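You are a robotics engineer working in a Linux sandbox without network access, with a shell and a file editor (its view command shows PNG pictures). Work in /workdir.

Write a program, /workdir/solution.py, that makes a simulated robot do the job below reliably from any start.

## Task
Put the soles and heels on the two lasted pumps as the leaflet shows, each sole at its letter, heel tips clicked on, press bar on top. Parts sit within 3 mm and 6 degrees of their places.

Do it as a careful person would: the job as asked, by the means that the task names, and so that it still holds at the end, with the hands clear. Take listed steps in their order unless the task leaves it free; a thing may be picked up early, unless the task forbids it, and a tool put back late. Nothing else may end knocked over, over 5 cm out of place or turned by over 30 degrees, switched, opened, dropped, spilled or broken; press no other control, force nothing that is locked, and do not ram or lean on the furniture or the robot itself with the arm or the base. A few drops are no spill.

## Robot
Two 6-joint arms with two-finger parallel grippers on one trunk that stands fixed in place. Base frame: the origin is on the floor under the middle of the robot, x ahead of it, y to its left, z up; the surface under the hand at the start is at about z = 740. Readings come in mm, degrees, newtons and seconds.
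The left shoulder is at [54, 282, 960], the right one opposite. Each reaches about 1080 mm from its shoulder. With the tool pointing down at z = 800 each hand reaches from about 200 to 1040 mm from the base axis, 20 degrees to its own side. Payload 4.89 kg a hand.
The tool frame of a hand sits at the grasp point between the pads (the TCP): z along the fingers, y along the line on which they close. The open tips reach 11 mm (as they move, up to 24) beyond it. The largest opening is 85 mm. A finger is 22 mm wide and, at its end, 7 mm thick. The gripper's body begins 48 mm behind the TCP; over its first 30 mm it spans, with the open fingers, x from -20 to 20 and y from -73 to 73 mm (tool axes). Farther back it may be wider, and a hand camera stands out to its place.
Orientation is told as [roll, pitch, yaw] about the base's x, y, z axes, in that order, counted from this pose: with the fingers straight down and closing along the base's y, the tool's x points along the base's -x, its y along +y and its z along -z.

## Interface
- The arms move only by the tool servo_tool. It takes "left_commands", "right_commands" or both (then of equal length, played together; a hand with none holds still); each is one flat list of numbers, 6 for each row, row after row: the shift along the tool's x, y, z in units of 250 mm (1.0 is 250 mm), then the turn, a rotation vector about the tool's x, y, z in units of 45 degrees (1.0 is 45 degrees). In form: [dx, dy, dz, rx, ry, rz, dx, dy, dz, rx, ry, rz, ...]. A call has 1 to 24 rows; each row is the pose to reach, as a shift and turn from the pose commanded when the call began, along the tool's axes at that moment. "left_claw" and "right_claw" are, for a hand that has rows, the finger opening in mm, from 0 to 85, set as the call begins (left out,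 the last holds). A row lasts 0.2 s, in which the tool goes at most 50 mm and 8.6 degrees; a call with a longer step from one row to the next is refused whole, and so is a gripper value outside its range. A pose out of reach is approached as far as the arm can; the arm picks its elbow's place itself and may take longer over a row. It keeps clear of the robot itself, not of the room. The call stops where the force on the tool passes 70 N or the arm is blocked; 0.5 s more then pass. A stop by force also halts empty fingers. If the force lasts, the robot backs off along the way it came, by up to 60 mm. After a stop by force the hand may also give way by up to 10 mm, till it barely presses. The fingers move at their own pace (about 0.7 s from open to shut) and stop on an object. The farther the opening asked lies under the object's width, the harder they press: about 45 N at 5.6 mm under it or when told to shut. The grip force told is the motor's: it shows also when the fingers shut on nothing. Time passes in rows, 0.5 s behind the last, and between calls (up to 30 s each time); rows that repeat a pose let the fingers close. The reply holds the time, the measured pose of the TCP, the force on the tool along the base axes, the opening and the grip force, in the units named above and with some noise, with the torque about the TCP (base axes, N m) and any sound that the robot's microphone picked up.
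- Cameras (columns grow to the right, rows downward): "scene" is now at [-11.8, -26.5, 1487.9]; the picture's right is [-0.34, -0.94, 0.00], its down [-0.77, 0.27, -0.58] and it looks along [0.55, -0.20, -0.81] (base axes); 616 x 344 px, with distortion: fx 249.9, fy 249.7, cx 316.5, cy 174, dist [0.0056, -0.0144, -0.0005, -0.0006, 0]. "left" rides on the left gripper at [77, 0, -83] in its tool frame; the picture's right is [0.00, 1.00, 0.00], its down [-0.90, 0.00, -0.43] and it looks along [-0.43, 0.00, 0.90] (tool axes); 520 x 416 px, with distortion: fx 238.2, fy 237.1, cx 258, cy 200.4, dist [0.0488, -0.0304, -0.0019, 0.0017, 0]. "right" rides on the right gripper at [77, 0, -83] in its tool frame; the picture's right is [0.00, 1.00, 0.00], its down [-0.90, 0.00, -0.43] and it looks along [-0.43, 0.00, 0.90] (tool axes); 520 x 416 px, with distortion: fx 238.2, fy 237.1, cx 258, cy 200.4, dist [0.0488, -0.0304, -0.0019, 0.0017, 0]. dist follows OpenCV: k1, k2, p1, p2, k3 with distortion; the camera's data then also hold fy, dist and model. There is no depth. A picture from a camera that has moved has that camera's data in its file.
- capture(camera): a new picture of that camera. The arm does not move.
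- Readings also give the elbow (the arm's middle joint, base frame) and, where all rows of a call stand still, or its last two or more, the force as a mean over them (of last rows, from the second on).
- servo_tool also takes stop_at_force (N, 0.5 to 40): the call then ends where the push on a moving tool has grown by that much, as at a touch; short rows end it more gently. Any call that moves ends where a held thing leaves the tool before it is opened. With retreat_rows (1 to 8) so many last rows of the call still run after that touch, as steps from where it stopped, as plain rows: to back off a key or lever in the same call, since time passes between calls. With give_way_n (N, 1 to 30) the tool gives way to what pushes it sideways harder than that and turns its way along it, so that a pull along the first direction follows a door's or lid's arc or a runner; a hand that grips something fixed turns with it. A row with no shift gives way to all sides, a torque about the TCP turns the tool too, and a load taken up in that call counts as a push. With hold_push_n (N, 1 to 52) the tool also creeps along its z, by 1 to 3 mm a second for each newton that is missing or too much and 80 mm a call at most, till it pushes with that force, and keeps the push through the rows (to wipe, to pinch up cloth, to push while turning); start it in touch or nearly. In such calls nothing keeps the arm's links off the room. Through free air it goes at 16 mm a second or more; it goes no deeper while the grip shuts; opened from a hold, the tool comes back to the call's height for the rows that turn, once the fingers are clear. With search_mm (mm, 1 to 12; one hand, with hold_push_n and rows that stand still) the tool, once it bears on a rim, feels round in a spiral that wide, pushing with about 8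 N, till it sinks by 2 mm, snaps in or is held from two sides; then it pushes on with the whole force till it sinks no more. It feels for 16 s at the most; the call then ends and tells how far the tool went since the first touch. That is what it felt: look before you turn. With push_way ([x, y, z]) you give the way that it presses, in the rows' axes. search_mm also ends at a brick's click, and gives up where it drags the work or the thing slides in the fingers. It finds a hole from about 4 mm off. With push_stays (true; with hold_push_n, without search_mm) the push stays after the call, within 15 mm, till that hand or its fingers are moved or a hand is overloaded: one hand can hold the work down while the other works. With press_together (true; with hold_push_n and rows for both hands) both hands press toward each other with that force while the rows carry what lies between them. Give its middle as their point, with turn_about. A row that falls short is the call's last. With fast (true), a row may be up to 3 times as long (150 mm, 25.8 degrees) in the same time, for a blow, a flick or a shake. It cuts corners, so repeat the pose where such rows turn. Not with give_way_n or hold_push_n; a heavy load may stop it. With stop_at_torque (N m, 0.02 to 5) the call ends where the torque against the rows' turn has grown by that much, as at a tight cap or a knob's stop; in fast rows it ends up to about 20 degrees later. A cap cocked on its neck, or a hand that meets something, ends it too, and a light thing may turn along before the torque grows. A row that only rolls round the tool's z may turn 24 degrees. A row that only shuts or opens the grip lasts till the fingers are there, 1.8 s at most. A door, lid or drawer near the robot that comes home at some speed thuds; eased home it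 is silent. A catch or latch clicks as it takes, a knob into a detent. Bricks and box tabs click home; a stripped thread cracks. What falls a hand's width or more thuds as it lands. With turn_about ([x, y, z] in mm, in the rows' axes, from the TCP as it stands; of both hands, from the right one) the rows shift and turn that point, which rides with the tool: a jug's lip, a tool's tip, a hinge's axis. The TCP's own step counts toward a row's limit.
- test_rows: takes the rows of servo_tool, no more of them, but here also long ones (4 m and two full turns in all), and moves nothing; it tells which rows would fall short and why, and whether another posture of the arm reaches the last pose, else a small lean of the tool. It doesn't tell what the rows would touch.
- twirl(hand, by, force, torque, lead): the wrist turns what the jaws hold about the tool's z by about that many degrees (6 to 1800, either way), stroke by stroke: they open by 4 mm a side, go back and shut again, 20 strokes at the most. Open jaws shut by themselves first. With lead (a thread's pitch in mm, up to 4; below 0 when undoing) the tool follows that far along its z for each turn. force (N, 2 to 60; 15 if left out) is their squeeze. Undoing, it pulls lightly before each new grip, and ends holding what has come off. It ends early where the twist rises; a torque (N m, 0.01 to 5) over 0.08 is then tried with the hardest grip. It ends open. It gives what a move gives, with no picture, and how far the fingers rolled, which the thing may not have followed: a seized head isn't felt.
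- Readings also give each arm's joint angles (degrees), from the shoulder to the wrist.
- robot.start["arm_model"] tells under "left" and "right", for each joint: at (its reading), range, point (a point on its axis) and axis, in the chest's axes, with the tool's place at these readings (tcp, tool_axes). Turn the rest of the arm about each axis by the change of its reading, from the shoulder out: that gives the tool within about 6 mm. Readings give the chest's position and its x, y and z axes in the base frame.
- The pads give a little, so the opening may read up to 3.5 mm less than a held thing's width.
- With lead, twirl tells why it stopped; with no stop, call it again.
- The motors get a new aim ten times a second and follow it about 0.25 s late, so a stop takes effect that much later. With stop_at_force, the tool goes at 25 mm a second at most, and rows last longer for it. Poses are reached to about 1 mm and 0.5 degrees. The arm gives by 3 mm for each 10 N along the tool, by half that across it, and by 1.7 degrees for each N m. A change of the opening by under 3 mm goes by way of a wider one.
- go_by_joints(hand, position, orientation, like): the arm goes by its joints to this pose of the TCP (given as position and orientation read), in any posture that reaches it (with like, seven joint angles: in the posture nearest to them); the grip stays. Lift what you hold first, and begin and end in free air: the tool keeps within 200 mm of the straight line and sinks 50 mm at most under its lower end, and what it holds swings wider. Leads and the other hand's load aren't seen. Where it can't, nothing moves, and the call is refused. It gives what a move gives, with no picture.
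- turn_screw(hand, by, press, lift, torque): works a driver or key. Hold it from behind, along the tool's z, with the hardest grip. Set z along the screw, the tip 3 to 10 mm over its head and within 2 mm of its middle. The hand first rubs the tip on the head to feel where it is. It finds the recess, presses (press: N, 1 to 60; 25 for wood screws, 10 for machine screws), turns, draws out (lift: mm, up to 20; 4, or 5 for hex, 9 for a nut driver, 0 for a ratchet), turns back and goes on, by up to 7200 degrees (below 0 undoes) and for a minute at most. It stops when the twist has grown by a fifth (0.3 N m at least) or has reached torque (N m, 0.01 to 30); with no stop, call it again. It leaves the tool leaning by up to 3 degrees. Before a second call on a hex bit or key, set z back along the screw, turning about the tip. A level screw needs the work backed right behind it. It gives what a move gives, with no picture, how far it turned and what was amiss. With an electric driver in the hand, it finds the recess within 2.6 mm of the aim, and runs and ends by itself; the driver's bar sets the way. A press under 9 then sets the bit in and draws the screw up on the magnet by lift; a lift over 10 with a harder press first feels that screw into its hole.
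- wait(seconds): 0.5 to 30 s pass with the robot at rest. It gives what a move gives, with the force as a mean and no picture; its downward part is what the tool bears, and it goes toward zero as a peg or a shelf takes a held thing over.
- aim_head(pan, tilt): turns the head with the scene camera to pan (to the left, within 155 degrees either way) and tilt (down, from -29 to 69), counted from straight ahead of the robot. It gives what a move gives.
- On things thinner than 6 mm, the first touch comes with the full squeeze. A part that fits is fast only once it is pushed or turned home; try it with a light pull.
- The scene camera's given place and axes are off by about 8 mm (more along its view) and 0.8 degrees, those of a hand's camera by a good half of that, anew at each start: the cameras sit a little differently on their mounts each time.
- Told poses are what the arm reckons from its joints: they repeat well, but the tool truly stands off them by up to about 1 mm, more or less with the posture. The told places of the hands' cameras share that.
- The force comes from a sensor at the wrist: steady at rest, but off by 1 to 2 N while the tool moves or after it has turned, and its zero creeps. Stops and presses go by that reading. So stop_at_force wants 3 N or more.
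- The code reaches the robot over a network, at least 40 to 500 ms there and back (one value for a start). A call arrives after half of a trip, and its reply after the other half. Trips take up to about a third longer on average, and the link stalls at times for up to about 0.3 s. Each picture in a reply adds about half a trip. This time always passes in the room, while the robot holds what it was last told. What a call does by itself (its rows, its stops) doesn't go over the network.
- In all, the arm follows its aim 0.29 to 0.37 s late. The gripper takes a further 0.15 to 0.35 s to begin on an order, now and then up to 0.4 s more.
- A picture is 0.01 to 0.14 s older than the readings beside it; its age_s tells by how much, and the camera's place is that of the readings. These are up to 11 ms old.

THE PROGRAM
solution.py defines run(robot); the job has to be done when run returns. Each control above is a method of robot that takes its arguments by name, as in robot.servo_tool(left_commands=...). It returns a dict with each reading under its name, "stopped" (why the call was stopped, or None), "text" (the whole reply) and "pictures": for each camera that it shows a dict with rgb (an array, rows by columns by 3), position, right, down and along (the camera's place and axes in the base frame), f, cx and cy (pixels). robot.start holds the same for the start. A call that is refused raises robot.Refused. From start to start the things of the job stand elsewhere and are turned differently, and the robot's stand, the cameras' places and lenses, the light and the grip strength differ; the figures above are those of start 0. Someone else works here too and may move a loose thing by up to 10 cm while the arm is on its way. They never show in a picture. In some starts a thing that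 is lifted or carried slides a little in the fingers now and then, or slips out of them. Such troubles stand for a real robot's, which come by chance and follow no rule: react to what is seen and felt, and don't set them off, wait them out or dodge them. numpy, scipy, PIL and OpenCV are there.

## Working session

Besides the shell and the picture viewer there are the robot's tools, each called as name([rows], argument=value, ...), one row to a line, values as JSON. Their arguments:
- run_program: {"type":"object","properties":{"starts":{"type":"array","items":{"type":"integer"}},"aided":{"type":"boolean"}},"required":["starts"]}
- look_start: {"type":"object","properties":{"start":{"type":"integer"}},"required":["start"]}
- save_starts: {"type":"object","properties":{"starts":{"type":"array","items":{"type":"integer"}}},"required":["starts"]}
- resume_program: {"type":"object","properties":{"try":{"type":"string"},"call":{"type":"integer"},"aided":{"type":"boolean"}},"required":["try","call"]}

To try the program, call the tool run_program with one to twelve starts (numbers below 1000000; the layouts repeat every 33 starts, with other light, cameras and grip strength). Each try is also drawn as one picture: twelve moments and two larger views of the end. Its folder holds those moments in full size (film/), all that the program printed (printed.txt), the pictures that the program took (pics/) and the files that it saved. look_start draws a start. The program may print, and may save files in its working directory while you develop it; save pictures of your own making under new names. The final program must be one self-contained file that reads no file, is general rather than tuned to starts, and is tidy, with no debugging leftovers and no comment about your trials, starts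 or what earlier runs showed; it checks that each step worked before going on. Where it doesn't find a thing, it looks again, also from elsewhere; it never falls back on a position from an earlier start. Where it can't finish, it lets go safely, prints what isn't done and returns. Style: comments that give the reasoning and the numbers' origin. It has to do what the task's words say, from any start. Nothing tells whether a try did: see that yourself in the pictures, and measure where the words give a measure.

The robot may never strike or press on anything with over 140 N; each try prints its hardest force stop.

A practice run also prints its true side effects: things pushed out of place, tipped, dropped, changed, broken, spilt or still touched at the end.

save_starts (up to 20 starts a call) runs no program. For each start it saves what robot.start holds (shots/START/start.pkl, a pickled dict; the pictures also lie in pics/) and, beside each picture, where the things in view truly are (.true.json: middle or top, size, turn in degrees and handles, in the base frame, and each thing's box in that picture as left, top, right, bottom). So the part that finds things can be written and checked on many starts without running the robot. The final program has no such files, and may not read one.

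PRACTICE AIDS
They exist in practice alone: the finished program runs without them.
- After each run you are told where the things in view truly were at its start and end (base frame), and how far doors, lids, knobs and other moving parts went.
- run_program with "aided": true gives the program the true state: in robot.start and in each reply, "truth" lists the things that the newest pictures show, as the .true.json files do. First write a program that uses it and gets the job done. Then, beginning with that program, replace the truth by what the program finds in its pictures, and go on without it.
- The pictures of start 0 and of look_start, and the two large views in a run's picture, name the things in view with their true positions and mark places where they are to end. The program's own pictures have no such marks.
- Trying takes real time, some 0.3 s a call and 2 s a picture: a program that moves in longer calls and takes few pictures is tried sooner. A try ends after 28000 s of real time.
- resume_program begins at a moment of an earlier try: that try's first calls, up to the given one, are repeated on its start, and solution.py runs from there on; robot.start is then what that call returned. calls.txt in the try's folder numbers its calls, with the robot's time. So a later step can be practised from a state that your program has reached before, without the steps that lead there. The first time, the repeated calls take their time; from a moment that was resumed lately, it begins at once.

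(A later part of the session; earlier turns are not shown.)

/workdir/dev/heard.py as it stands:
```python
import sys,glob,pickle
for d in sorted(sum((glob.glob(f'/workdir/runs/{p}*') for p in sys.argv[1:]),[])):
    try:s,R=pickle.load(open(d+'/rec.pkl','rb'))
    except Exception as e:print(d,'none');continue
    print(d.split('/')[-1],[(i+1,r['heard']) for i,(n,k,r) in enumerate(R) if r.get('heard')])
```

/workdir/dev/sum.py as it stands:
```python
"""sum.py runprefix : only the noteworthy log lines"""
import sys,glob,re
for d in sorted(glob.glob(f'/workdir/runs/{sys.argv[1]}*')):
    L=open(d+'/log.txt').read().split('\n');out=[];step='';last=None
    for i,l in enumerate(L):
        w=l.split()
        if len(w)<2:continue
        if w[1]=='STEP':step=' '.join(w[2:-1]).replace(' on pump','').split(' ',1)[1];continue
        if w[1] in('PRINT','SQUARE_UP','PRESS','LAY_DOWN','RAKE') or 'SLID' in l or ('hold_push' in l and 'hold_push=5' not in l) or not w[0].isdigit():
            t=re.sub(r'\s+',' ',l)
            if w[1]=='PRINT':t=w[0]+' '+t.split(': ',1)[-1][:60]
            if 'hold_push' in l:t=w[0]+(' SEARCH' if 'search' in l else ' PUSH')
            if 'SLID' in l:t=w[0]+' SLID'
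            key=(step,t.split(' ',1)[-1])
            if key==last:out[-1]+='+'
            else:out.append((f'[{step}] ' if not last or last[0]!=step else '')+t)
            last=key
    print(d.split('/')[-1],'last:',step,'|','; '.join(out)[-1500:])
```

run_program(starts=[254,208,213,216,220,222,223,224,225,226,228,229])

```text
start 254: the program ran to its end; ended at 1619 s after 713 calls; force stops 0; side effects: none; picture: runs/026_start254/film.png
truly, at the start (base frame, mm): steel shank middle [459.0, 222.0, 752.0], turned -171.0 degrees; cork filler middle [693.0, 119.0, 755.0], turned -90.0 degrees; left outsole middle [610.0, 86.0, 773.0], turned -52.0 degrees; grip pad middle [771.0, 119.0, 756.0], turned -90.0 degrees; heel block middle [375.0, 40.0, 748.0], turned -108.0 degrees; heel trim middle [601.0, 197.0, 756.0], turned -90.0 degrees; heel lift middle [601.0, 284.0, 746.0], turned 27.0 degrees; steel shank middle [749.0, -311.0, 752.0], turned -87.0 degrees; cork filler middle [684.0, -448.0, 755.0], turned -89.0 degrees; right outsole middle [420.0, -358.0, 753.0], turned 89.0 degrees; grip pad middle [762.0, -447.0, 756.0], turned -89.0 degrees; heel block middle [517.0, -577.0, 753.0], turned 134.0 degrees; heel trim middle [592.0, -527.0, 756.0], turned -89.0 degrees; heel lift middle [624.0, -608.0, 746.0], turned 52.0 degrees; press bar middle [354.0, -145.0, 758.0], turned 45.0 degrees; heel tip middle [769.0, 197.0, 758.0], turned -90.0 degrees
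truly, at the end (base frame, mm): left outsole middle [682.0, -107.0, 855.0], turned -90.0 degrees; grip pad middle [750.0, -107.0, 876.0], turned -90.0 degrees; heel block middle [587.0, -114.0, 846.0], turned -90.0 degrees; heel trim middle [586.0, -115.0, 856.0], turned -90.0 degrees; heel lift middle [587.0, -114.0, 864.0], turned -90.0 degrees; right outsole middle [682.0, -233.0, 855.0], turned -90.0 degrees; grip pad middle [750.0, -232.0, 876.0], turned -90.0 degrees; heel block middle [586.0, -226.0, 846.0], turned -91.0 degrees; heel trim middle [587.0, -226.0, 856.0], turned -90.0 degrees; heel lift middle [586.0, -226.0, 864.0], turned -90.0 degrees; press bar middle [751.0, -170.0, 897.0], turned -90.0 degrees; heel tip middle [587.0, -114.0, 874.0], turned -90.0 degrees; heel tip middle [587.0, -226.0, 874.0], turned -90.0 degrees; black polish tin middle [513.0, 435.0, 751.0], turned -90.0 degrees
All parts are on.

start 208: the program ran to its end; ended at 1447 s after 702 calls; force stops 0; side effects: none; picture: runs/026_start208/film.png
truly, at the start (base frame, mm): steel shank middle [706.0, 115.0, 758.0], turned -74.0 degrees; cork filler middle [766.0, 95.0, 755.0], turned -88.0 degrees; left outsole middle [718.0, 16.0, 774.0], turned -88.0 degrees; grip pad middle [844.0, 98.0, 756.0], turned -88.0 degrees; heel block middle [543.0, 100.0, 752.0], turned -2.0 degrees; heel trim middle [670.0, 169.0, 756.0], turned -88.0 degrees; heel lift middle [353.0, 89.0, 746.0], turned 43.0 degrees; steel shank middle [611.0, -658.0, 752.0], turned 76.0 degrees; cork filler middle [697.0, -504.0, 755.0], turned -89.0 degrees; right outsole middle [645.0, -427.0, 774.0], turned -89.0 degrees; grip pad middle [775.0, -503.0, 756.0], turned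 -89.0 degrees; heel block middle [328.0, -362.0, 748.0], turned -82.0 degrees; heel trim middle [606.0, -583.0, 756.0], turned -89.0 degrees; heel lift middle [327.0, -473.0, 746.0], turned -61.0 degrees; press bar middle [462.0, -215.0, 758.0], turned -84.0 degrees; heel tip middle [838.0, 176.0, 758.0], turned -88.0 degrees
truly, at the end (base frame, mm): left outsole middle [681.0, -158.0, 855.0], turned -90.0 degrees; grip pad middle [750.0, -158.0, 876.0], turned -90.0 degrees; heel block middle [586.0, -164.0, 846.0], turned -90.0 degrees; heel trim middle [586.0, -164.0, 856.0], turned -90.0 degrees; heel lift middle [587.0, -165.0, 864.0], turned -90.0 degrees; right outsole middle [682.0, -283.0, 855.0], turned -90.0 degrees; grip pad middle [751.0, -282.0, 876.0], turned -91.0 degrees; heel block middle [586.0, -277.0, 846.0], turned -90.0 degrees; heel trim middle [587.0, -276.0, 856.0], turned -89.0 degrees; heel lift middle [587.0, -276.0, 864.0], turned -90.0 degrees; press bar middle [751.0, -220.0, 897.0], turned 90.0 degrees; heel tip middle [587.0, -164.0, 874.0], turned -90.0 degrees; heel tip middle [587.0, -276.0, 874.0], turned -89.0 degrees; black polish tin middle [513.0, 385.0, 751.0], turned -90.0 degrees
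All parts are on.

start 213: the program ran to its end; ended at 1090 s after 600 calls; force stops 0; side effects: none; picture: runs/026_start213/film.png
truly, at the start (base frame, mm): steel shank middle [411.0, 155.0, 752.0], turned -138.0 degrees; cork filler middle [679.0, 65.0, 755.0], turned -88.0 degrees; left outsole middle [630.0, -14.0, 774.0], turned -88.0 degrees; grip pad middle [756.0, 67.0, 756.0], turned -88.0 degrees; heel block middle [556.0, 230.0, 748.0], turned 92.0 degrees; heel trim middle [583.0, 139.0, 756.0], turned -88.0 degrees; heel lift middle [655.0, 176.0, 752.0], turned -52.0 degrees; steel shank middle [563.0, -564.0, 758.0], turned 178.0 degrees; cork filler middle [693.0, -509.0, 755.0], turned -90.0 degrees; right outsole middle [642.0, -432.0, 774.0], turned -90.0 degrees; grip pad middle [771.0, -509.0, 756.0], turned -90.0 degrees; heel block middle [379.0, -464.0, 748.0], turned 98.0 degrees; heel trim middle [601.0, -587.0, 756.0], turned -90.0 degrees; heel lift middle [910.0, -622.0, 746.0], turned 43.0 degrees; press bar middle [351.0, -202.0, 758.0], turned -121.0 degrees; heel tip middle [751.0, 145.0, 758.0], turned -88.0 degrees
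truly, at the end (base frame, mm): steel shank middle [637.0, -164.0, 850.0], turned -90.0 degrees; cork filler middle [751.0, -157.0, 869.0], turned -90.0 degrees; left outsole middle [682.0, -158.0, 855.0], turned -90.0 degrees; grip pad middle [750.0, -158.0, 876.0], turned -90.0 degrees; heel block middle [587.0, -164.0, 846.0], turned -90.0 degrees; heel trim middle [587.0, -164.0, 856.0], turned -90.0 degrees; heel lift middle [586.0, -164.0, 864.0], turned -90.0 degrees; right outsole middle [682.0, -283.0, 855.0], turned -90.0 degrees; grip pad middle [750.0, -283.0, 876.0], turned -90.0 degrees; heel block middle [587.0, -277.0, 846.0], turned -90.0 degrees; heel trim middle [587.0, -277.0, 856.0], turned -90.0 degrees; heel lift middle [587.0, -276.0, 864.0], turned -90.0 degrees; press bar middle [751.0, -220.0, 897.0], turned -90.0 degrees; heel tip middle [587.0, -164.0, 874.0], turned -91.0 degrees; heel tip middle [587.0, -276.0, 874.0], turned -90.0 degrees; black polish tin middle [513.0, 385.0, 751.0], turned -90.0 degrees
All parts are on.

start 216: the program ran to its end; ended at 1246 s after 682 calls; force stops 0; side effects: none; picture: runs/026_start216/film.png
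truly, at the start (base frame, mm): steel shank middle [580.0, 23.0, 758.0], turned -100.0 degrees; cork filler middle [767.0, -43.0, 755.0], turned -90.0 degrees; left outsole middle [559.0, -137.0, 758.0], turned 96.0 degrees; grip pad middle [845.0, -43.0, 756.0], turned -90.0 degrees; heel block middle [458.0, 98.0, 748.0], turned 156.0 degrees; heel trim middle [674.0, 35.0, 756.0], turned -90.0 degrees; heel lift middle [350.0, -63.0, 746.0], turned -169.0 degrees; steel shank middle [651.0, -701.0, 762.0], turned 53.0 degrees; cork filler middle [693.0, -609.0, 755.0], turned -90.0 degrees; right outsole middle [406.0, -354.0, 748.0], turned 1.0 degrees; grip pad middle [771.0, -609.0, 756.0], turned -90.0 degrees; heel block middle [396.0, -556.0, 748.0], turned -28.0 degrees; heel trim middle [601.0, -687.0, 756.0], turned -90.0 degrees; heel lift middle [888.0, -695.0, 746.0], turned 166.0 degrees; press bar middle [482.0, -335.0, 758.0], turned -93.0 degrees; heel tip middle [842.0, 35.0, 758.0], turned -90.0 degrees
truly, at the end (base frame, mm): left outsole middle [682.0, -257.0, 855.0], turned -90.0 degrees; grip pad middle [750.0, -259.0, 876.0], turned -92.0 degrees; heel block middle [587.0, -264.0, 846.0], turned -91.0 degrees; heel trim middle [586.0, -264.0, 856.0], turned -90.0 degrees; heel lift middle [587.0, -264.0, 864.0], turned -90.0 degrees; right outsole middle [682.0, -383.0, 855.0], turned -90.0 degrees; grip pad middle [750.0, -382.0, 876.0], turned -90.0 degrees; heel block middle [587.0, -376.0, 846.0], turned -90.0 degrees; heel trim middle [587.0, -376.0, 856.0], turned -90.0 degrees; heel lift middle [586.0, -376.0, 864.0], turned -89.0 degrees; press bar middle [751.0, -321.0, 897.0], turned -90.0 degrees; heel tip middle [587.0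, -264.0, 874.0], turned -91.0 degrees; heel tip middle [587.0, -376.0, 874.0], turned -90.0 degrees
All parts are on.

start 220: the program ran to its end; ended at 1421 s after 663 calls; force stops 0; side effects: none; picture: runs/026_start220/film.png
truly, at the start (base frame, mm): steel shank middle [579.0, 59.0, 772.0], turned -91.0 degrees; cork filler middle [705.0, 56.0, 755.0], turned -91.0 degrees; left outsole middle [652.0, -19.0, 774.0], turned -91.0 degrees; grip pad middle [783.0, 54.0, 756.0], turned -91.0 degrees; heel block middle [372.0, 38.0, 748.0], turned -22.0 degrees; heel trim middle [614.0, 137.0, 756.0], turned -91.0 degrees; heel lift middle [593.0, 234.0, 746.0], turned 148.0 degrees; steel shank middle [600.0, -630.0, 758.0], turned -149.0 degrees; cork filler middle [738.0, -552.0, 755.0], turned -93.0 degrees; right outsole middle [692.0, -472.0, 774.0], turned -93.0 degrees; grip pad middle [816.0, -557.0, 756.0], turned -93.0 degrees; heel block middle [423.0, -482.0, 748.0], turned 22.0 degrees; heel trim middle [642.0, -624.0, 756.0], turned -93.0 degrees; heel lift middle [418.0, -591.0, 746.0], turned 42.0 degrees; press bar middle [350.0, -271.0, 758.0], turned -65.0 degrees; heel tip middle [782.0, 132.0, 758.0], turned -91.0 degrees
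truly, at the end (base frame, mm): left outsole middle [682.0, -157.0, 855.0], turned -90.0 degrees; grip pad middle [750.0, -158.0, 876.0], turned -91.0 degrees; heel block middle [586.0, -164.0, 846.0], turned -90.0 degrees; heel trim middle [587.0, -164.0, 856.0], turned -90.0 degrees; heel lift middle [586.0, -164.0, 864.0], turned -90.0 degrees; right outsole middle [682.0, -282.0, 855.0], turned -90.0 degrees; grip pad middle [751.0, -283.0, 876.0], turned -91.0 degrees; heel block middle [587.0, -276.0, 846.0], turned -90.0 degrees; heel trim middle [587.0, -276.0, 856.0], turned -91.0 degrees; heel lift middle [587.0, -276.0, 864.0], turned -91.0 degrees; press bar middle [750.0, -220.0, 897.0], turned -90.0 degrees; heel tip middle [587.0, -164.0, 874.0], turned -89.0 degrees; heel tip middle [587.0, -276.0, 874.0], turned -89.0 degrees; black polish tin middle [513.0, 385.0, 751.0], turned -90.0 degrees
All parts are on.

start 222: the program ran to its end; ended at 1672 s after 885 calls; force stops 0; side effects: none; picture: runs/026_start222/film.png
truly, at the start (base frame, mm): steel shank middle [541.0, 126.0, 758.0], turned -153.0 degrees; cork filler middle [701.0, 64.0, 755.0], turned -91.0 degrees; left outsole middle [411.0, -63.0, 748.0], turned 67.0 degrees; grip pad middle [779.0, 64.0, 756.0], turned -91.0 degrees; heel block middle [424.0, 153.0, 748.0], turned 156.0 degrees; heel trim middle [609.0, 143.0, 756.0], turned -91.0 degrees; heel lift middle [888.0, 80.0, 746.0], turned 90.0 degrees; steel shank middle [403.0, -381.0, 752.0], turned -55.0 degrees; cork filler middle [697.0, -494.0, 755.0], turned -90.0 degrees; right outsole middle [646.0, -417.0, 774.0], turned -90.0 degrees; grip pad middle [775.0, -493.0, 756.0],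 turned -90.0 degrees; heel block middle [412.0, -493.0, 748.0], turned 69.0 degrees; heel trim middle [605.0, -572.0, 756.0], turned -90.0 degrees; heel lift middle [627.0, -656.0, 746.0], turned -101.0 degrees; press bar middle [369.0, -286.0, 758.0], turned -7.0 degrees; heel tip middle [777.0, 142.0, 758.0], turned -91.0 degrees
truly, at the end (base frame, mm): left outsole middle [682.0, -157.0, 855.0], turned -90.0 degrees; grip pad middle [750.0, -157.0, 876.0], turned -90.0 degrees; heel block middle [586.0, -164.0, 846.0], turned -89.0 degrees; heel trim middle [587.0, -164.0, 856.0], turned -89.0 degrees; heel lift middle [586.0, -164.0, 864.0], turned -90.0 degrees; right outsole middle [682.0, -282.0, 855.0], turned -90.0 degrees; grip pad middle [751.0, -282.0, 876.0], turned -91.0 degrees; heel block middle [586.0, -276.0, 846.0], turned -91.0 degrees; heel trim middle [587.0, -276.0, 856.0], turned -90.0 degrees; heel lift middle [587.0, -276.0, 864.0], turned -90.0 degrees; press bar middle [750.0, -219.0, 897.0], turned -90.0 degrees; heel tip middle [587.0, -164.0, 874.0], turned -91.0 degrees; heel tip middle [587.0, -276.0, 874.0], turned -90.0 degrees; black polish tin middle [513.0, 385.0, 751.0], turned -90.0 degrees
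All parts are on.

start 223: the program ran to its end; ended at 1263 s after 619 calls; force stops 0; side effects: none; picture: runs/026_start223/film.png
truly, at the start (base frame, mm): steel shank middle [509.0, 38.0, 758.0], turned 88.0 degrees; cork filler middle [694.0, 17.0, 755.0], turned -91.0 degrees; left outsole middle [521.0, -151.0, 758.0], turned -4.0 degrees; grip pad middle [772.0, 16.0, 756.0], turned -91.0 degrees; heel block middle [933.0, 77.0, 748.0], turned 138.0 degrees; heel trim middle [602.0, 95.0, 756.0], turned -91.0 degrees; heel lift middle [570.0, 180.0, 746.0], turned -179.0 degrees; steel shank middle [467.0, -543.0, 753.0], turned -109.0 degrees; cork filler middle [725.0, -546.0, 755.0], turned -88.0 degrees; right outsole middle [672.0, -471.0, 774.0], turned -88.0 degrees; grip pad middle [803.0, -544.0, 756.0], turned -88.0 degrees; heel block middle [345.0, -649.0, 748.0], turned -86.0 degrees; heel trim middle [636.0, -627.0, 756.0], turned -88.0 degrees; heel lift middle [732.0, -702.0, 746.0], turned 85.0 degrees; press bar middle [389.0, -191.0, 758.0], turned 100.0 degrees; heel tip middle [770.0, 94.0, 758.0], turned -91.0 degrees
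truly, at the end (base frame, mm): left outsole middle [682.0, -207.0, 855.0], turned -90.0 degrees; grip pad middle [750.0, -208.0, 876.0], turned -90.0 degrees; heel block middle [587.0, -214.0, 846.0], turned -90.0 degrees; heel trim middle [587.0, -214.0, 856.0], turned -90.0 degrees; heel lift middle [586.0, -214.0, 864.0], turned -90.0 degrees; right outsole middle [682.0, -333.0, 855.0], turned -90.0 degrees; grip pad middle [751.0, -333.0, 876.0], turned -91.0 degrees; heel block middle [587.0, -326.0, 846.0], turned -90.0 degrees; heel trim middle [586.0, -326.0, 856.0], turned -90.0 degrees; heel lift middle [587.0, -325.0, 864.0], turned -90.0 degrees; press bar middle [751.0, -270.0, 897.0], turned -90.0 degrees; heel tip middle [587.0, -214.0, 874.0], turned -91.0 degrees; heel tip middle [587.0, -326.0, 874.0], turned -90.0 degrees
All parts are on.

start 224: the program ran to its end; ended at 1323 s after 639 calls; force stops 0; side effects: none; picture: runs/026_start224/film.png
truly, at the start (base frame, mm): steel shank middle [516.0, 68.0, 760.0], turned -131.0 degrees; cork filler middle [720.0, 90.0, 755.0], turned -101.0 degrees; left outsole middle [404.0, -171.0, 748.0], turned 178.0 degrees; grip pad middle [797.0, 76.0, 756.0], turned -101.0 degrees; heel block middle [521.0, 209.0, 753.0], turned -125.0 degrees; heel trim middle [644.0, 184.0, 756.0], turned -101.0 degrees; heel lift middle [786.0, -7.0, 752.0], turned -32.0 degrees; steel shank middle [415.0, -489.0, 752.0], turned 179.0 degrees; cork filler middle [695.0, -503.0, 755.0], turned -91.0 degrees; right outsole middle [645.0, -425.0, 774.0], turned -91.0 degrees; grip pad middle [773.0, -503.0, 756.0], turned -91.0 degrees; heel block middle [678.0, -577.0, 754.0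], turned 24.0 degrees; heel trim middle [602.0, -580.0, 756.0], turned -91.0 degrees; heel lift middle [678.0, -664.0, 746.0], turned -2.0 degrees; press bar middle [483.0, -205.0, 758.0], turned -88.0 degrees; heel tip middle [809.0, 153.0, 758.0], turned -101.0 degrees
truly, at the end (base frame, mm): left outsole middle [682.0, -157.0, 855.0], turned -90.0 degrees; grip pad middle [749.0, -158.0, 876.0], turned -91.0 degrees; heel block middle [587.0, -164.0, 846.0], turned -90.0 degrees; heel trim middle [587.0, -164.0, 856.0], turned -90.0 degrees; heel lift middle [587.0, -164.0, 864.0], turned -90.0 degrees; right outsole middle [682.0, -283.0, 855.0], turned -90.0 degrees; grip pad middle [750.0, -282.0, 876.0], turned -90.0 degrees; heel block middle [587.0, -276.0, 846.0], turned -90.0 degrees; heel trim middle [586.0, -276.0, 856.0], turned -90.0 degrees; heel lift middle [587.0, -276.0, 864.0], turned -90.0 degrees; press bar middle [751.0, -220.0, 897.0], turned 90.0 degrees; heel tip middle [587.0, -164.0, 874.0], turned -90.0 degrees; heel tip middle [587.0, -276.0, 874.0], turned -90.0 degrees; black polish tin middle [513.0, 385.0, 751.0], turned -90.0 degrees
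All parts are on.

start 225: the program ran to its end; ended at 1220 s after 690 calls; force stops 0; side effects: none; picture: runs/026_start225/film.png
truly, at the start (base frame, mm): steel shank middle [587.0, 94.0, 758.0], turned -83.0 degrees; cork filler middle [698.0, 56.0, 755.0], turned -90.0 degrees; left outsole middle [648.0, -21.0, 774.0], turned -90.0 degrees; grip pad middle [776.0, 56.0, 756.0], turned -90.0 degrees; heel block middle [323.0, 20.0, 748.0], turned 29.0 degrees; heel trim middle [605.0, 133.0, 756.0], turned -90.0 degrees; heel lift middle [609.0, 242.0, 746.0], turned 27.0 degrees; steel shank middle [464.0, -424.0, 752.0], turned -13.0 degrees; cork filler middle [693.0, -509.0, 755.0], turned -90.0 degrees; right outsole middle [642.0, -432.0, 774.0], turned -90.0 degrees; grip pad middle [771.0, -509.0, 756.0], turned -90.0 degrees; heel block middle [751.0, -666.0, 748.0], turned -177.0 degrees; heel trim middle [601.0, -587.0, 756.0], turned -90.0 degrees; heel lift middle [578.0, -506.0, 752.0], turned -86.0 degrees; press bar middle [383.0, -228.0, 758.0], turned -129.0 degrees; heel tip middle [774.0, 134.0, 758.0], turned -90.0 degrees
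truly, at the end (base frame, mm): left outsole middle [682.0, -157.0, 855.0], turned -90.0 degrees; grip pad middle [750.0, -157.0, 876.0], turned -91.0 degrees; heel block middle [587.0, -164.0, 846.0], turned -90.0 degrees; heel trim middle [587.0, -164.0, 856.0], turned -90.0 degrees; heel lift middle [587.0, -163.0, 864.0], turned -90.0 degrees; right outsole middle [682.0, -282.0, 855.0], turned -90.0 degrees; grip pad middle [750.0, -282.0, 876.0], turned -91.0 degrees; heel block middle [587.0, -276.0, 846.0], turned -90.0 degrees; heel trim middle [587.0, -276.0, 856.0], turned -90.0 degrees; heel lift middle [587.0, -276.0, 864.0], turned -90.0 degrees; press bar middle [750.0, -220.0, 897.0], turned -90.0 degrees; heel tip middle [587.0, -164.0, 874.0], turned -90.0 degrees; heel tip middle [587.0, -276.0, 874.0], turned -90.0 degrees; black polish tin middle [513.0, 385.0, 751.0], turned -90.0 degrees
All parts are on.

start 226: the program ran to its end; ended at 1133 s after 603 calls; force stops 0; side effects: none; picture: runs/026_start226/film.png
truly, at the start (base frame, mm): steel shank middle [402.0, -92.0, 752.0], turned -170.0 degrees; cork filler middle [693.0, 119.0, 755.0], turned -90.0 degrees; left outsole middle [440.0, 95.0, 758.0], turned 115.0 degrees; grip pad middle [771.0, 119.0, 756.0], turned -90.0 degrees; heel block middle [607.0, 283.0, 748.0], turned -125.0 degrees; heel trim middle [601.0, 197.0, 756.0], turned -90.0 degrees; heel lift middle [426.0, 279.0, 746.0], turned 113.0 degrees; steel shank middle [397.0, -305.0, 752.0], turned -46.0 degrees; cork filler middle [714.0, -452.0, 755.0], turned -82.0 degrees; right outsole middle [653.0, -384.0, 774.0], turned -82.0 degrees; grip pad middle [792.0, -441.0, 756.0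], turned -82.0 degrees; heel block middle [413.0, -566.0, 748.0], turned -53.0 degrees; heel trim middle [634.0, -543.0, 756.0], turned -82.0 degrees; heel lift middle [348.0, -469.0, 746.0], turned -63.0 degrees; press bar middle [477.0, -160.0, 758.0], turned -90.0 degrees; heel tip middle [769.0, 197.0, 758.0], turned -90.0 degrees
truly, at the end (base frame, mm): left outsole middle [682.0, -107.0, 855.0], turned -90.0 degrees; grip pad middle [751.0, -107.0, 876.0], turned -89.0 degrees; heel block middle [587.0, -114.0, 846.0], turned -90.0 degrees; heel trim middle [586.0, -114.0, 856.0], turned -90.0 degrees; heel lift middle [587.0, -113.0, 864.0], turned -90.0 degrees; right outsole middle [682.0, -233.0, 855.0], turned -90.0 degrees; grip pad middle [751.0, -232.0, 876.0], turned -90.0 degrees; heel block middle [586.0, -226.0, 846.0], turned -90.0 degrees; heel trim middle [586.0, -226.0, 856.0], turned -90.0 degrees; heel lift middle [587.0, -226.0, 864.0], turned -90.0 degrees; press bar middle [751.0, -170.0, 897.0], turned -90.0 degrees; heel tip middle [587.0, -114.0, 874.0], turned -89.0 degrees; heel tip middle [587.0, -226.0, 874.0], turned -90.0 degrees; black polish tin middle [513.0, 435.0, 751.0], turned -90.0 degrees
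All parts are on.

start 228: the program ran to its end; ended at 1355 s after 715 calls; force stops 0; side effects: none; picture: runs/026_start228/film.png
truly, at the start (base frame, mm): steel shank middle [442.0, 92.0, 752.0], turned 33.0 degrees; cork filler middle [693.0, 119.0, 755.0], turned -90.0 degrees; left outsole middle [642.0, 42.0, 774.0], turned -90.0 degrees; grip pad middle [771.0, 119.0, 756.0], turned -90.0 degrees; heel block middle [467.0, 211.0, 752.0], turned -121.0 degrees; heel trim middle [601.0, 197.0, 756.0], turned -90.0 degrees; heel lift middle [869.0, 191.0, 746.0], turned 45.0 degrees; steel shank middle [447.0, -593.0, 752.0], turned 58.0 degrees; cork filler middle [693.0, -459.0, 755.0], turned -90.0 degrees; right outsole middle [616.0, -389.0, 755.0], turned -8.0 degrees; grip pad middle [771.0, -459.0, 756.0], turned -90.0 degrees; heel block middle [415.0, -284.0, 748.0], turned -2.0 degrees; heel trim middle [601.0, -537.0, 756.0], turned -90.0 degrees; heel lift middle [880.0, -498.0, 746.0], turned 61.0 degrees; press bar middle [485.0, -157.0, 758.0], turned -87.0 degrees; heel tip middle [769.0, 197.0, 758.0], turned -90.0 degrees
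truly, at the end (base frame, mm): left outsole middle [681.0, -106.0, 855.0], turned -90.0 degrees; grip pad middle [750.0, -107.0, 876.0], turned -90.0 degrees; heel block middle [587.0, -114.0, 846.0], turned -90.0 degrees; heel trim middle [586.0, -114.0, 856.0], turned -90.0 degrees; heel lift middle [586.0, -114.0, 864.0], turned -90.0 degrees; right outsole middle [682.0, -232.0, 855.0], turned -90.0 degrees; grip pad middle [751.0, -231.0, 876.0], turned -90.0 degrees; heel block middle [586.0, -226.0, 846.0], turned -90.0 degrees; heel trim middle [587.0, -226.0, 856.0], turned -90.0 degrees; heel lift middle [586.0, -225.0, 864.0], turned -89.0 degrees; press bar middle [750.0, -170.0, 897.0], turned -90.0 degrees; heel tip middle [587.0, -114.0, 874.0], turned -91.0 degrees; heel tip middle [587.0, -226.0, 874.0], turned -90.0 degrees; black polish tin middle [513.0, 435.0, 751.0], turned -90.0 degrees
All parts are on.

start 229: the program ran to its end; ended at 1427 s after 691 calls; force stops 0; side effects: none; picture: runs/026_start229/film.png
truly, at the start (base frame, mm): steel shank middle [447.0, 34.0, 753.0], turned -62.0 degrees; cork filler middle [693.0, -31.0, 755.0], turned -90.0 degrees; left outsole middle [642.0, -108.0, 774.0], turned -90.0 degrees; grip pad middle [771.0, -31.0, 756.0], turned -90.0 degrees; heel block middle [765.0, 169.0, 748.0], turned 75.0 degrees; heel trim middle [601.0, 47.0, 756.0], turned -90.0 degrees; heel lift middle [681.0, 84.0, 752.0], turned 98.0 degrees; steel shank middle [674.0, -622.0, 759.0], turned -6.0 degrees; cork filler middle [810.0, -630.0, 755.0], turned -86.0 degrees; right outsole middle [507.0, -296.0, 753.0], turned 4.0 degrees; grip pad middle [888.0, -625.0, 756.0], turned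 -86.0 degrees; heel block middle [490.0, -681.0, 748.0], turned 62.0 degrees; heel trim middle [723.0, -714.0, 756.0], turned -86.0 degrees; heel lift middle [745.0, -522.0, 752.0], turned -62.0 degrees; press bar middle [383.0, -301.0, 758.0], turned -75.0 degrees; heel tip middle [769.0, 47.0, 758.0], turned -90.0 degrees
truly, at the end (base frame, mm): left outsole middle [682.0, -257.0, 855.0], turned -90.0 degrees; grip pad middle [750.0, -258.0, 876.0], turned -90.0 degrees; heel block middle [586.0, -263.0, 846.0], turned -90.0 degrees; heel trim middle [586.0, -264.0, 856.0], turned -90.0 degrees; heel lift middle [587.0, -263.0, 864.0], turned -90.0 degrees; right outsole middle [682.0, -382.0, 855.0], turned -90.0 degrees; grip pad middle [751.0, -382.0, 876.0], turned -91.0 degrees; heel block middle [587.0, -376.0, 846.0], turned -90.0 degrees; heel trim middle [587.0, -376.0, 856.0], turned -90.0 degrees; heel lift middle [587.0, -376.0, 864.0], turned -90.0 degrees; press bar middle [751.0, -320.0, 897.0], turned -90.0 degrees; heel tip middle [587.0, -264.0, 874.0], turned -91.0 degrees; heel tip middle [587.0, -376.0, 874.0], turned -91.0 degrees
All parts are on.
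```

```bash
cd /workdir; cp solution.py dev/good_026.py; python3 dev/heard.py 026; python3 dev/sum.py 026 | sed -E 's/\[tip [LR]\] [0-9]+ PRESS; [0-9]+ PUSH; //g; s/last: bar \| //; s/\[bar\] [0-9]+ [0-9]+ PRINT All parts are on.//; s/the right hand did not get there: stopped in row/LOST?/g' | cut -c1-900; python3 dev/accept.py 026 | grep -A2 "heel tip"
```

```text
026_start208 [(621, 'snap'), (654, 'snap')]
026_start213 [(523, 'snap'), (555, 'snap')]
026_start216 [(605, 'snap'), (637, 'snap')]
026_start220 [(585, 'snap'), (618, 'snap')]
026_start222 [(807, 'snap'), (840, 'snap')]
026_start223 [(541, 'snap'), (573, 'snap')]
026_start224 [(558, 'snap'), (591, 'snap')]
026_start225 [(589, 'snap'), (621, 'snap'), (647, 'thud')]
026_start226 [(526, 'snap'), (558, 'snap')]
026_start228 [(638, 'snap'), (670, 'snap')]
026_start229 [(612, 'snap'), (646, 'snap')]
026_start254 [(635, 'snap'), (667, 'snap')]
026_start208 [shank R] 111 the fingers did not close on the steel shank as they should; 125 LAY_DOWN+; [lift L] 516 the fingers met something over the heel lift; 531 the left hand did not get there: stopped in row 10 (left han; [bar] 685 SLID; 699 699 PRINT All parts are on.
026_start213 
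026_start216 [shank R] 104 LAY_DOWN; [pad L] 319 SQUARE_UP; 
026_start220 [pad L] 277 SLID; [pad R] 338 SQUARE_UP; [trim R] 492 SLID; 
026_start222 [filler L] 169 SQUARE_UP+; [filler R] 292 LOST? 5 (right ha; 347 the fingers did not close on the cork filler as they should+++; 404 LAY_DOWN; [outsole R] 489 SLID+; 498 SEARCH; [pad R] 557 SLID; [block R] 627 SLID; 643 PRESS; 648 PUSH; [trim R] 689 the heel trim slipped out; 712 SLID; 
026_start223 [pad R] 315 SLID; [block R] 399 PRESS; 404 PUSH; 
026_start224 [shank R] 107 SLID; [filler R] 184 the fingers did not close on the cork filler as they should; [outsole L] 236 SLID; [block L] 369 SLID; 385 PRESS; 390 PUSH; [block R] 420 PRESS; 425 PUSH; 
026_start225 [outsole R] 244 the right outsole slipped out; [block L] 367 LOST? 10 (right h; [block R] 418 SLID; [trim L] 446 LOST? 3 (right ha; [bar] 647 LOST? 9 (right ha; 670 SLID; 686 686 PRINT All parts are on.
026_start226 
026_start228 [shank R] 106 LAY_DOWN; [pad L] 318 SQUARE_UP; [block L] 439 PRESS; 444 PUSH; [block R] 474 PRESS; 479 PUSH; [lift L] 549 the heel lift slipped out; 
026_start229 [filler R] 208 SQUARE_UP; [outsole R] 304 the fingers did not close on the right outsole as they shoul+; 
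026_start254 [shank R] 103 LAY_DOWN; [filler L] 162 the fingers did not close on the cork filler as they should; [filler R] 249 LAY_DOWN; [outsole R] 337 LAY_DOWN; 
heel tip 24 min [-0.5 -0.2 -0.6 -0.3 -0.1 -2.1  0.8] max [0.4 0.4 2.2 0.1 0.2 1.3 0.9]
   worst aside [('026_start222', np.float64(0.6)), ('026_start213', np.float64(0.6)), ('026_start224', np.float64(0.6)), ('026_start220', np.float64(0.4))]
   press [-1.47, -1.47, -1.36, -1.27, -1.09, -1.05, -0.88, -0.83, -0.51, -0.49, -0.49, -0.4, -0.31, -0.18, -0.1, 0.01, 0.04, 0.2, 0.22, 0.26, 0.36, 0.39, 1.1, 1.14]
```

View /workdir/runs/026_start222/film.png

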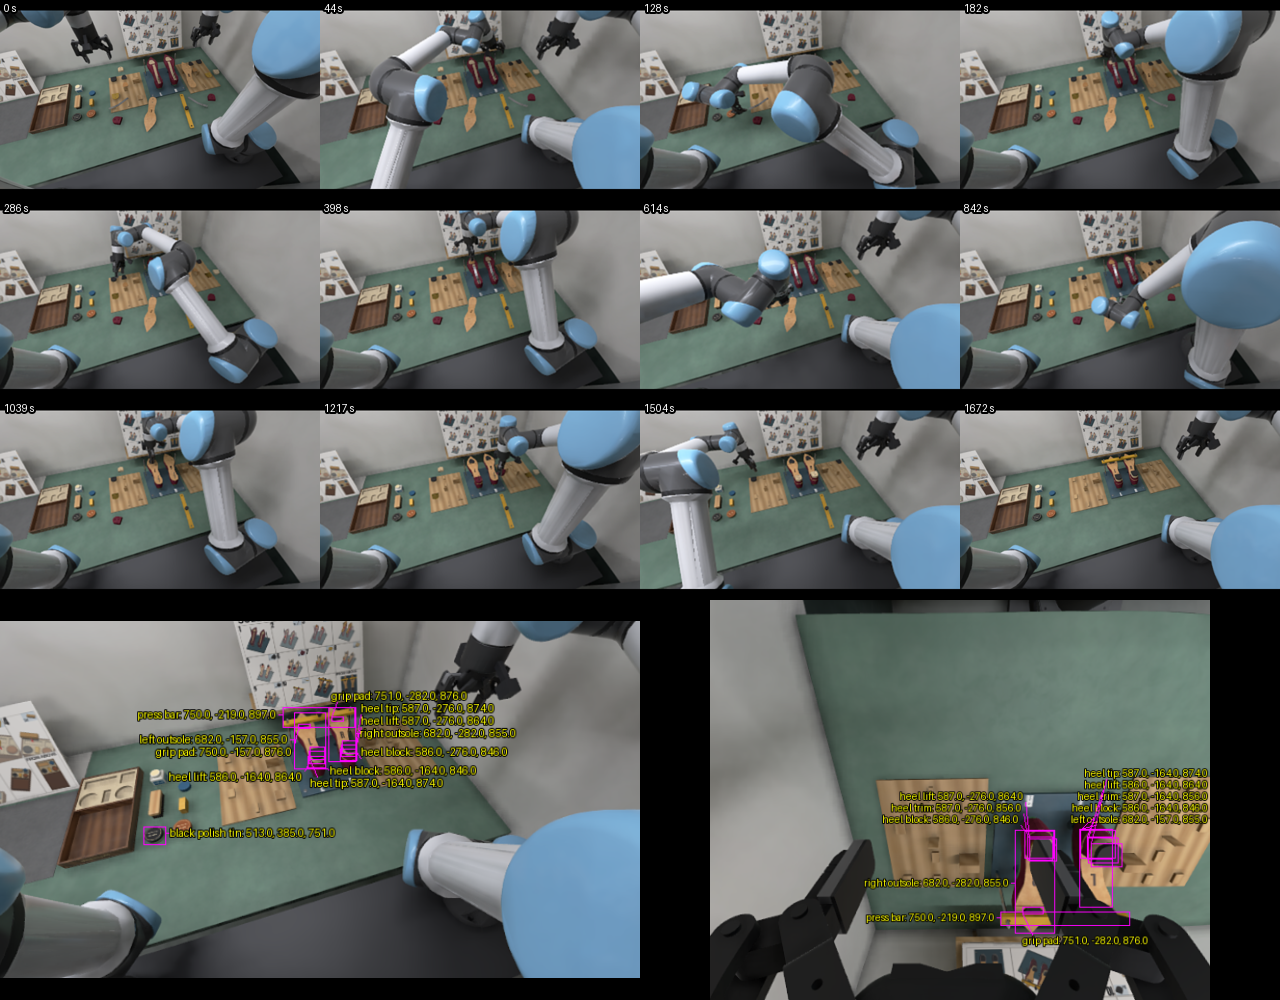

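```bash
cd /workdir && cat build.sh && ./build.sh && wc solution.py && awk 'length>120' solution.py | head; grep -n -i -E "trace|debug|open\(|pickle|imwrite|save|truth|start [0-9]|run 0|TODO" solution.py | head -30; diff <(cat solution.py) dev/good_026.py | head -80
```

```text
#!/bin/bash
# usage: build.sh [extra files]  -> solution.py
cd /workdir
cat src/*.py "$@" > solution.py
cat src/*.py > dev/sol.py
  2029  13921 111235 solution.py
773:            self.tints[colour] = np.uint8(tint * share * 100 + 0.5)  # per cent, to save memory
2029a2030,2103
> 
> # ---- dev wrapper: log and record ----
> import pickle as _pk, time as _tm, traceback as _tb
> _LOG=[];_REC=[]
> def _f(v,n=1):return '('+' '.join(f'{x:.{n}f}' for x in np.ravel(v))+')'
> def _p(T):return _f(T[:3,3])+_f(rotation_vector(T))
> def _t(t):return f'{t.kind.name} {t.merit:.2f}{_f(t.centre,0)}h{heading_of(t.pose):.0f} t{angle(t.pose[:3,2],UP):.0f}' if t else 'None'
> def _log(*a):_LOG.append(f'{len(_REC)} '+' '.join(str(x) for x in a))
> _print=print
> def print(*a):_log('PRINT',*a);a[0].startswith(('All','Stop')) and _print(a[0][:60])
> def _g(g):
>     if not g:return 'None'
>     return f"{g.hand.name[0]} c{g.cost:.1f} tip{_f(apply(g.tool,[0,0,finger_reach(g.width)]))} z{_f(g.tool[:3,2],2)} x{_f(g.tool[:3,0],1)} w{g.width:.0f}/{g.opening:.0f} drop {g.drop} out{_f(g.way_out[1],0)}"
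> def _wrap(cls,name,after=None,before=None):
>     f=getattr(cls,name,None)
>     if f is None:return
>     def g(*a,**k):
>         try:m=before(*a,**k) if before else None
>         except Exception as e:m=None;_log('PRINT wrap: ',name,repr(e))
>         r=f(*a,**k)
>         try:after and after(r,m,*a,**k)
>         except Exception as e:_log('PRINT wrap: ',name,repr(e))
>         return r
>     setattr(cls,name,g)
> _W=[]
> def _tr(k,T):
>     c=apply(T,k.centre+([0,0,12.5] if k is BAR else 0));ts=[t for t in (_REC[-1][2].get('truth') or []) if t['name']==k.name]
>     if not ts:return ''
>     t=min(ts,key=lambda t:np.linalg.norm(t['centre']-c))
>     if np.linalg.norm(t['centre']-c)>60:return ''
>     return 'true'+_f(t['centre']-c)+'y%.0f t%s'%((t['yaw']+(0 if k is BAR else 90)-heading_of(T)+180)%360-180,t.get('tilt'))
> def _play(r,m,h,poses,**o):
>     claw=o.pop(h.name+'_claw',None)
>     if not(o or r or (claw is not None and len(poses)==1 and claw<85)):return
>     W=_W[0];x=''
>     if h.grip and h.grip.goal is not None:g=h.grip;x='part'+_p(inverse(g.goal)@h.pose@inverse(g.tool))
>     _log('   play',h.name[0],len(poses),'claw %.0f'%claw if claw is not None else '',*[f'{k[:9]}={v}' for k,v in o.items() if k!='push_way'],'STOP '+r[:60] if r else '','off'+_f(h.pose[:3,3]-poses[-1][:3,3]),'F'+_f(h.force),'w',h.opening,x,*[f'{k}={v}' for k,v in h.reply.items() if 'sound' in k or 'heard' in k])
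> _wrap(Hand,'play',_play)
> _wrap(Cobbler,'__init__',lambda r,m,W,*a:_W.insert(0,W))
> _wrap(Cobbler,'find_jig',lambda r,m,W:_log('jig',_p(W.jig_pose),*[_p(h.mount_error)+_f(h.offset) for h in W.hands]))
> _wrap(Cobbler,'survey',lambda r,m,W:_log('survey',' | '.join(_t(t) for t in W.things if not t.fitted and t.kind.name!='clutter')))
> _wrap(Cobbler,'look_around',lambda r,m,W,*a,**k:_log('around',' | '.join(_t(t) for t in W.things if t not in m)),lambda W,*a,**k:list(W.things))
> _wrap(Cobbler,'do',None,lambda W,s:_log('STEP',s.name,round(_tm.process_time())))
> _wrap(Cobbler,'look_closely',lambda r,m,W,h,t,**k:None if t.fitted else _log(' close',h.name[0],_t(r),_tr(r.kind,r.pose) if r else ''))
> _wrap(Cobbler,'pick',None,lambda W,t,g:_log(' pick',_g(g)))
> _wrap(Cobbler,'free_spot',lambda r,m,*a:_log(' spot',_p(r[0]),'tilt %.0f'%angle(r[0][:3,2],UP)))
> _fit=fit;_last=[0,0]
> def fit(*a,**k):
>     r=_fit(*a,**k);_last[0]=max(_last[0],r[1]);_last[1]+=1;return r
> def _s0(W,g,*a):_last[:]=[0,0];return g.tool
> _wrap(Cobbler,"sight",lambda r,m,W,g,*a:_log('  sight %.2f/%d'%tuple(_last),_p(m@inverse(g.tool)),'SLID' if r else '',_tr(g.kind,g.hand.pose@inverse(g.tool))),_s0)
> _wrap(Cobbler,'inspect',lambda r,m,W,s,*a:_log(' inspect',_p(shift(-s.kind.centre)@inverse(s.goal)@s.thing.pose@shift(s.kind.centre)),round(s.thing.merit,2),_tr(s.kind,s.goal)))
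> _wrap(Cobbler,'gauge',lambda r,m,W,s:_log(' gauge %.2f'%r,_tr(s.kind,s.goal)))
> _wrap(Cobbler,'touch',lambda r,m,W,s,*a:_log('   play touch %.2f'%r))
> _wrap(Hand,'rise',lambda r,m,h,d,*a:d<3 and _log('   play rise %.2f %.2f'%(d,h.pose[2,3]-m),_f(h.force)),lambda h,*a:h.pose[2,3])
> for _n in('square_up','press','lay_down','rake'):_wrap(Cobbler,_n,None,lambda W,*a,_n=_n:_log(' '+_n.upper()))
> class _Spy:
>     def __init__(s,r):s._r=r
>     def __getattr__(s,n):
>         f=getattr(s._r,n)
>         if n in('start','Refused'):return f
>         def g(**k):
>             r=f(**k);c=dict(r)
>             if c.get('pictures'):c['pictures']={a:dict(b,rgb=None) for a,b in c['pictures'].items()}
>             _REC.append((n,k,c));return r
>         return g
> _run=run
> def run(robot):
>     try:_run(_Spy(robot))
>     except Exception:
>         _LOG.append(_tb.format_exc());_print("CRASH",_tb.format_exc()[-300:])
>     finally:
>         open('log.txt','w').write('\n'.join(_LOG)+'\n')
>         if 'replay' not in type(robot).__dict__:_pk.dump((robot.start,_REC),open('rec.pkl','wb'))
```

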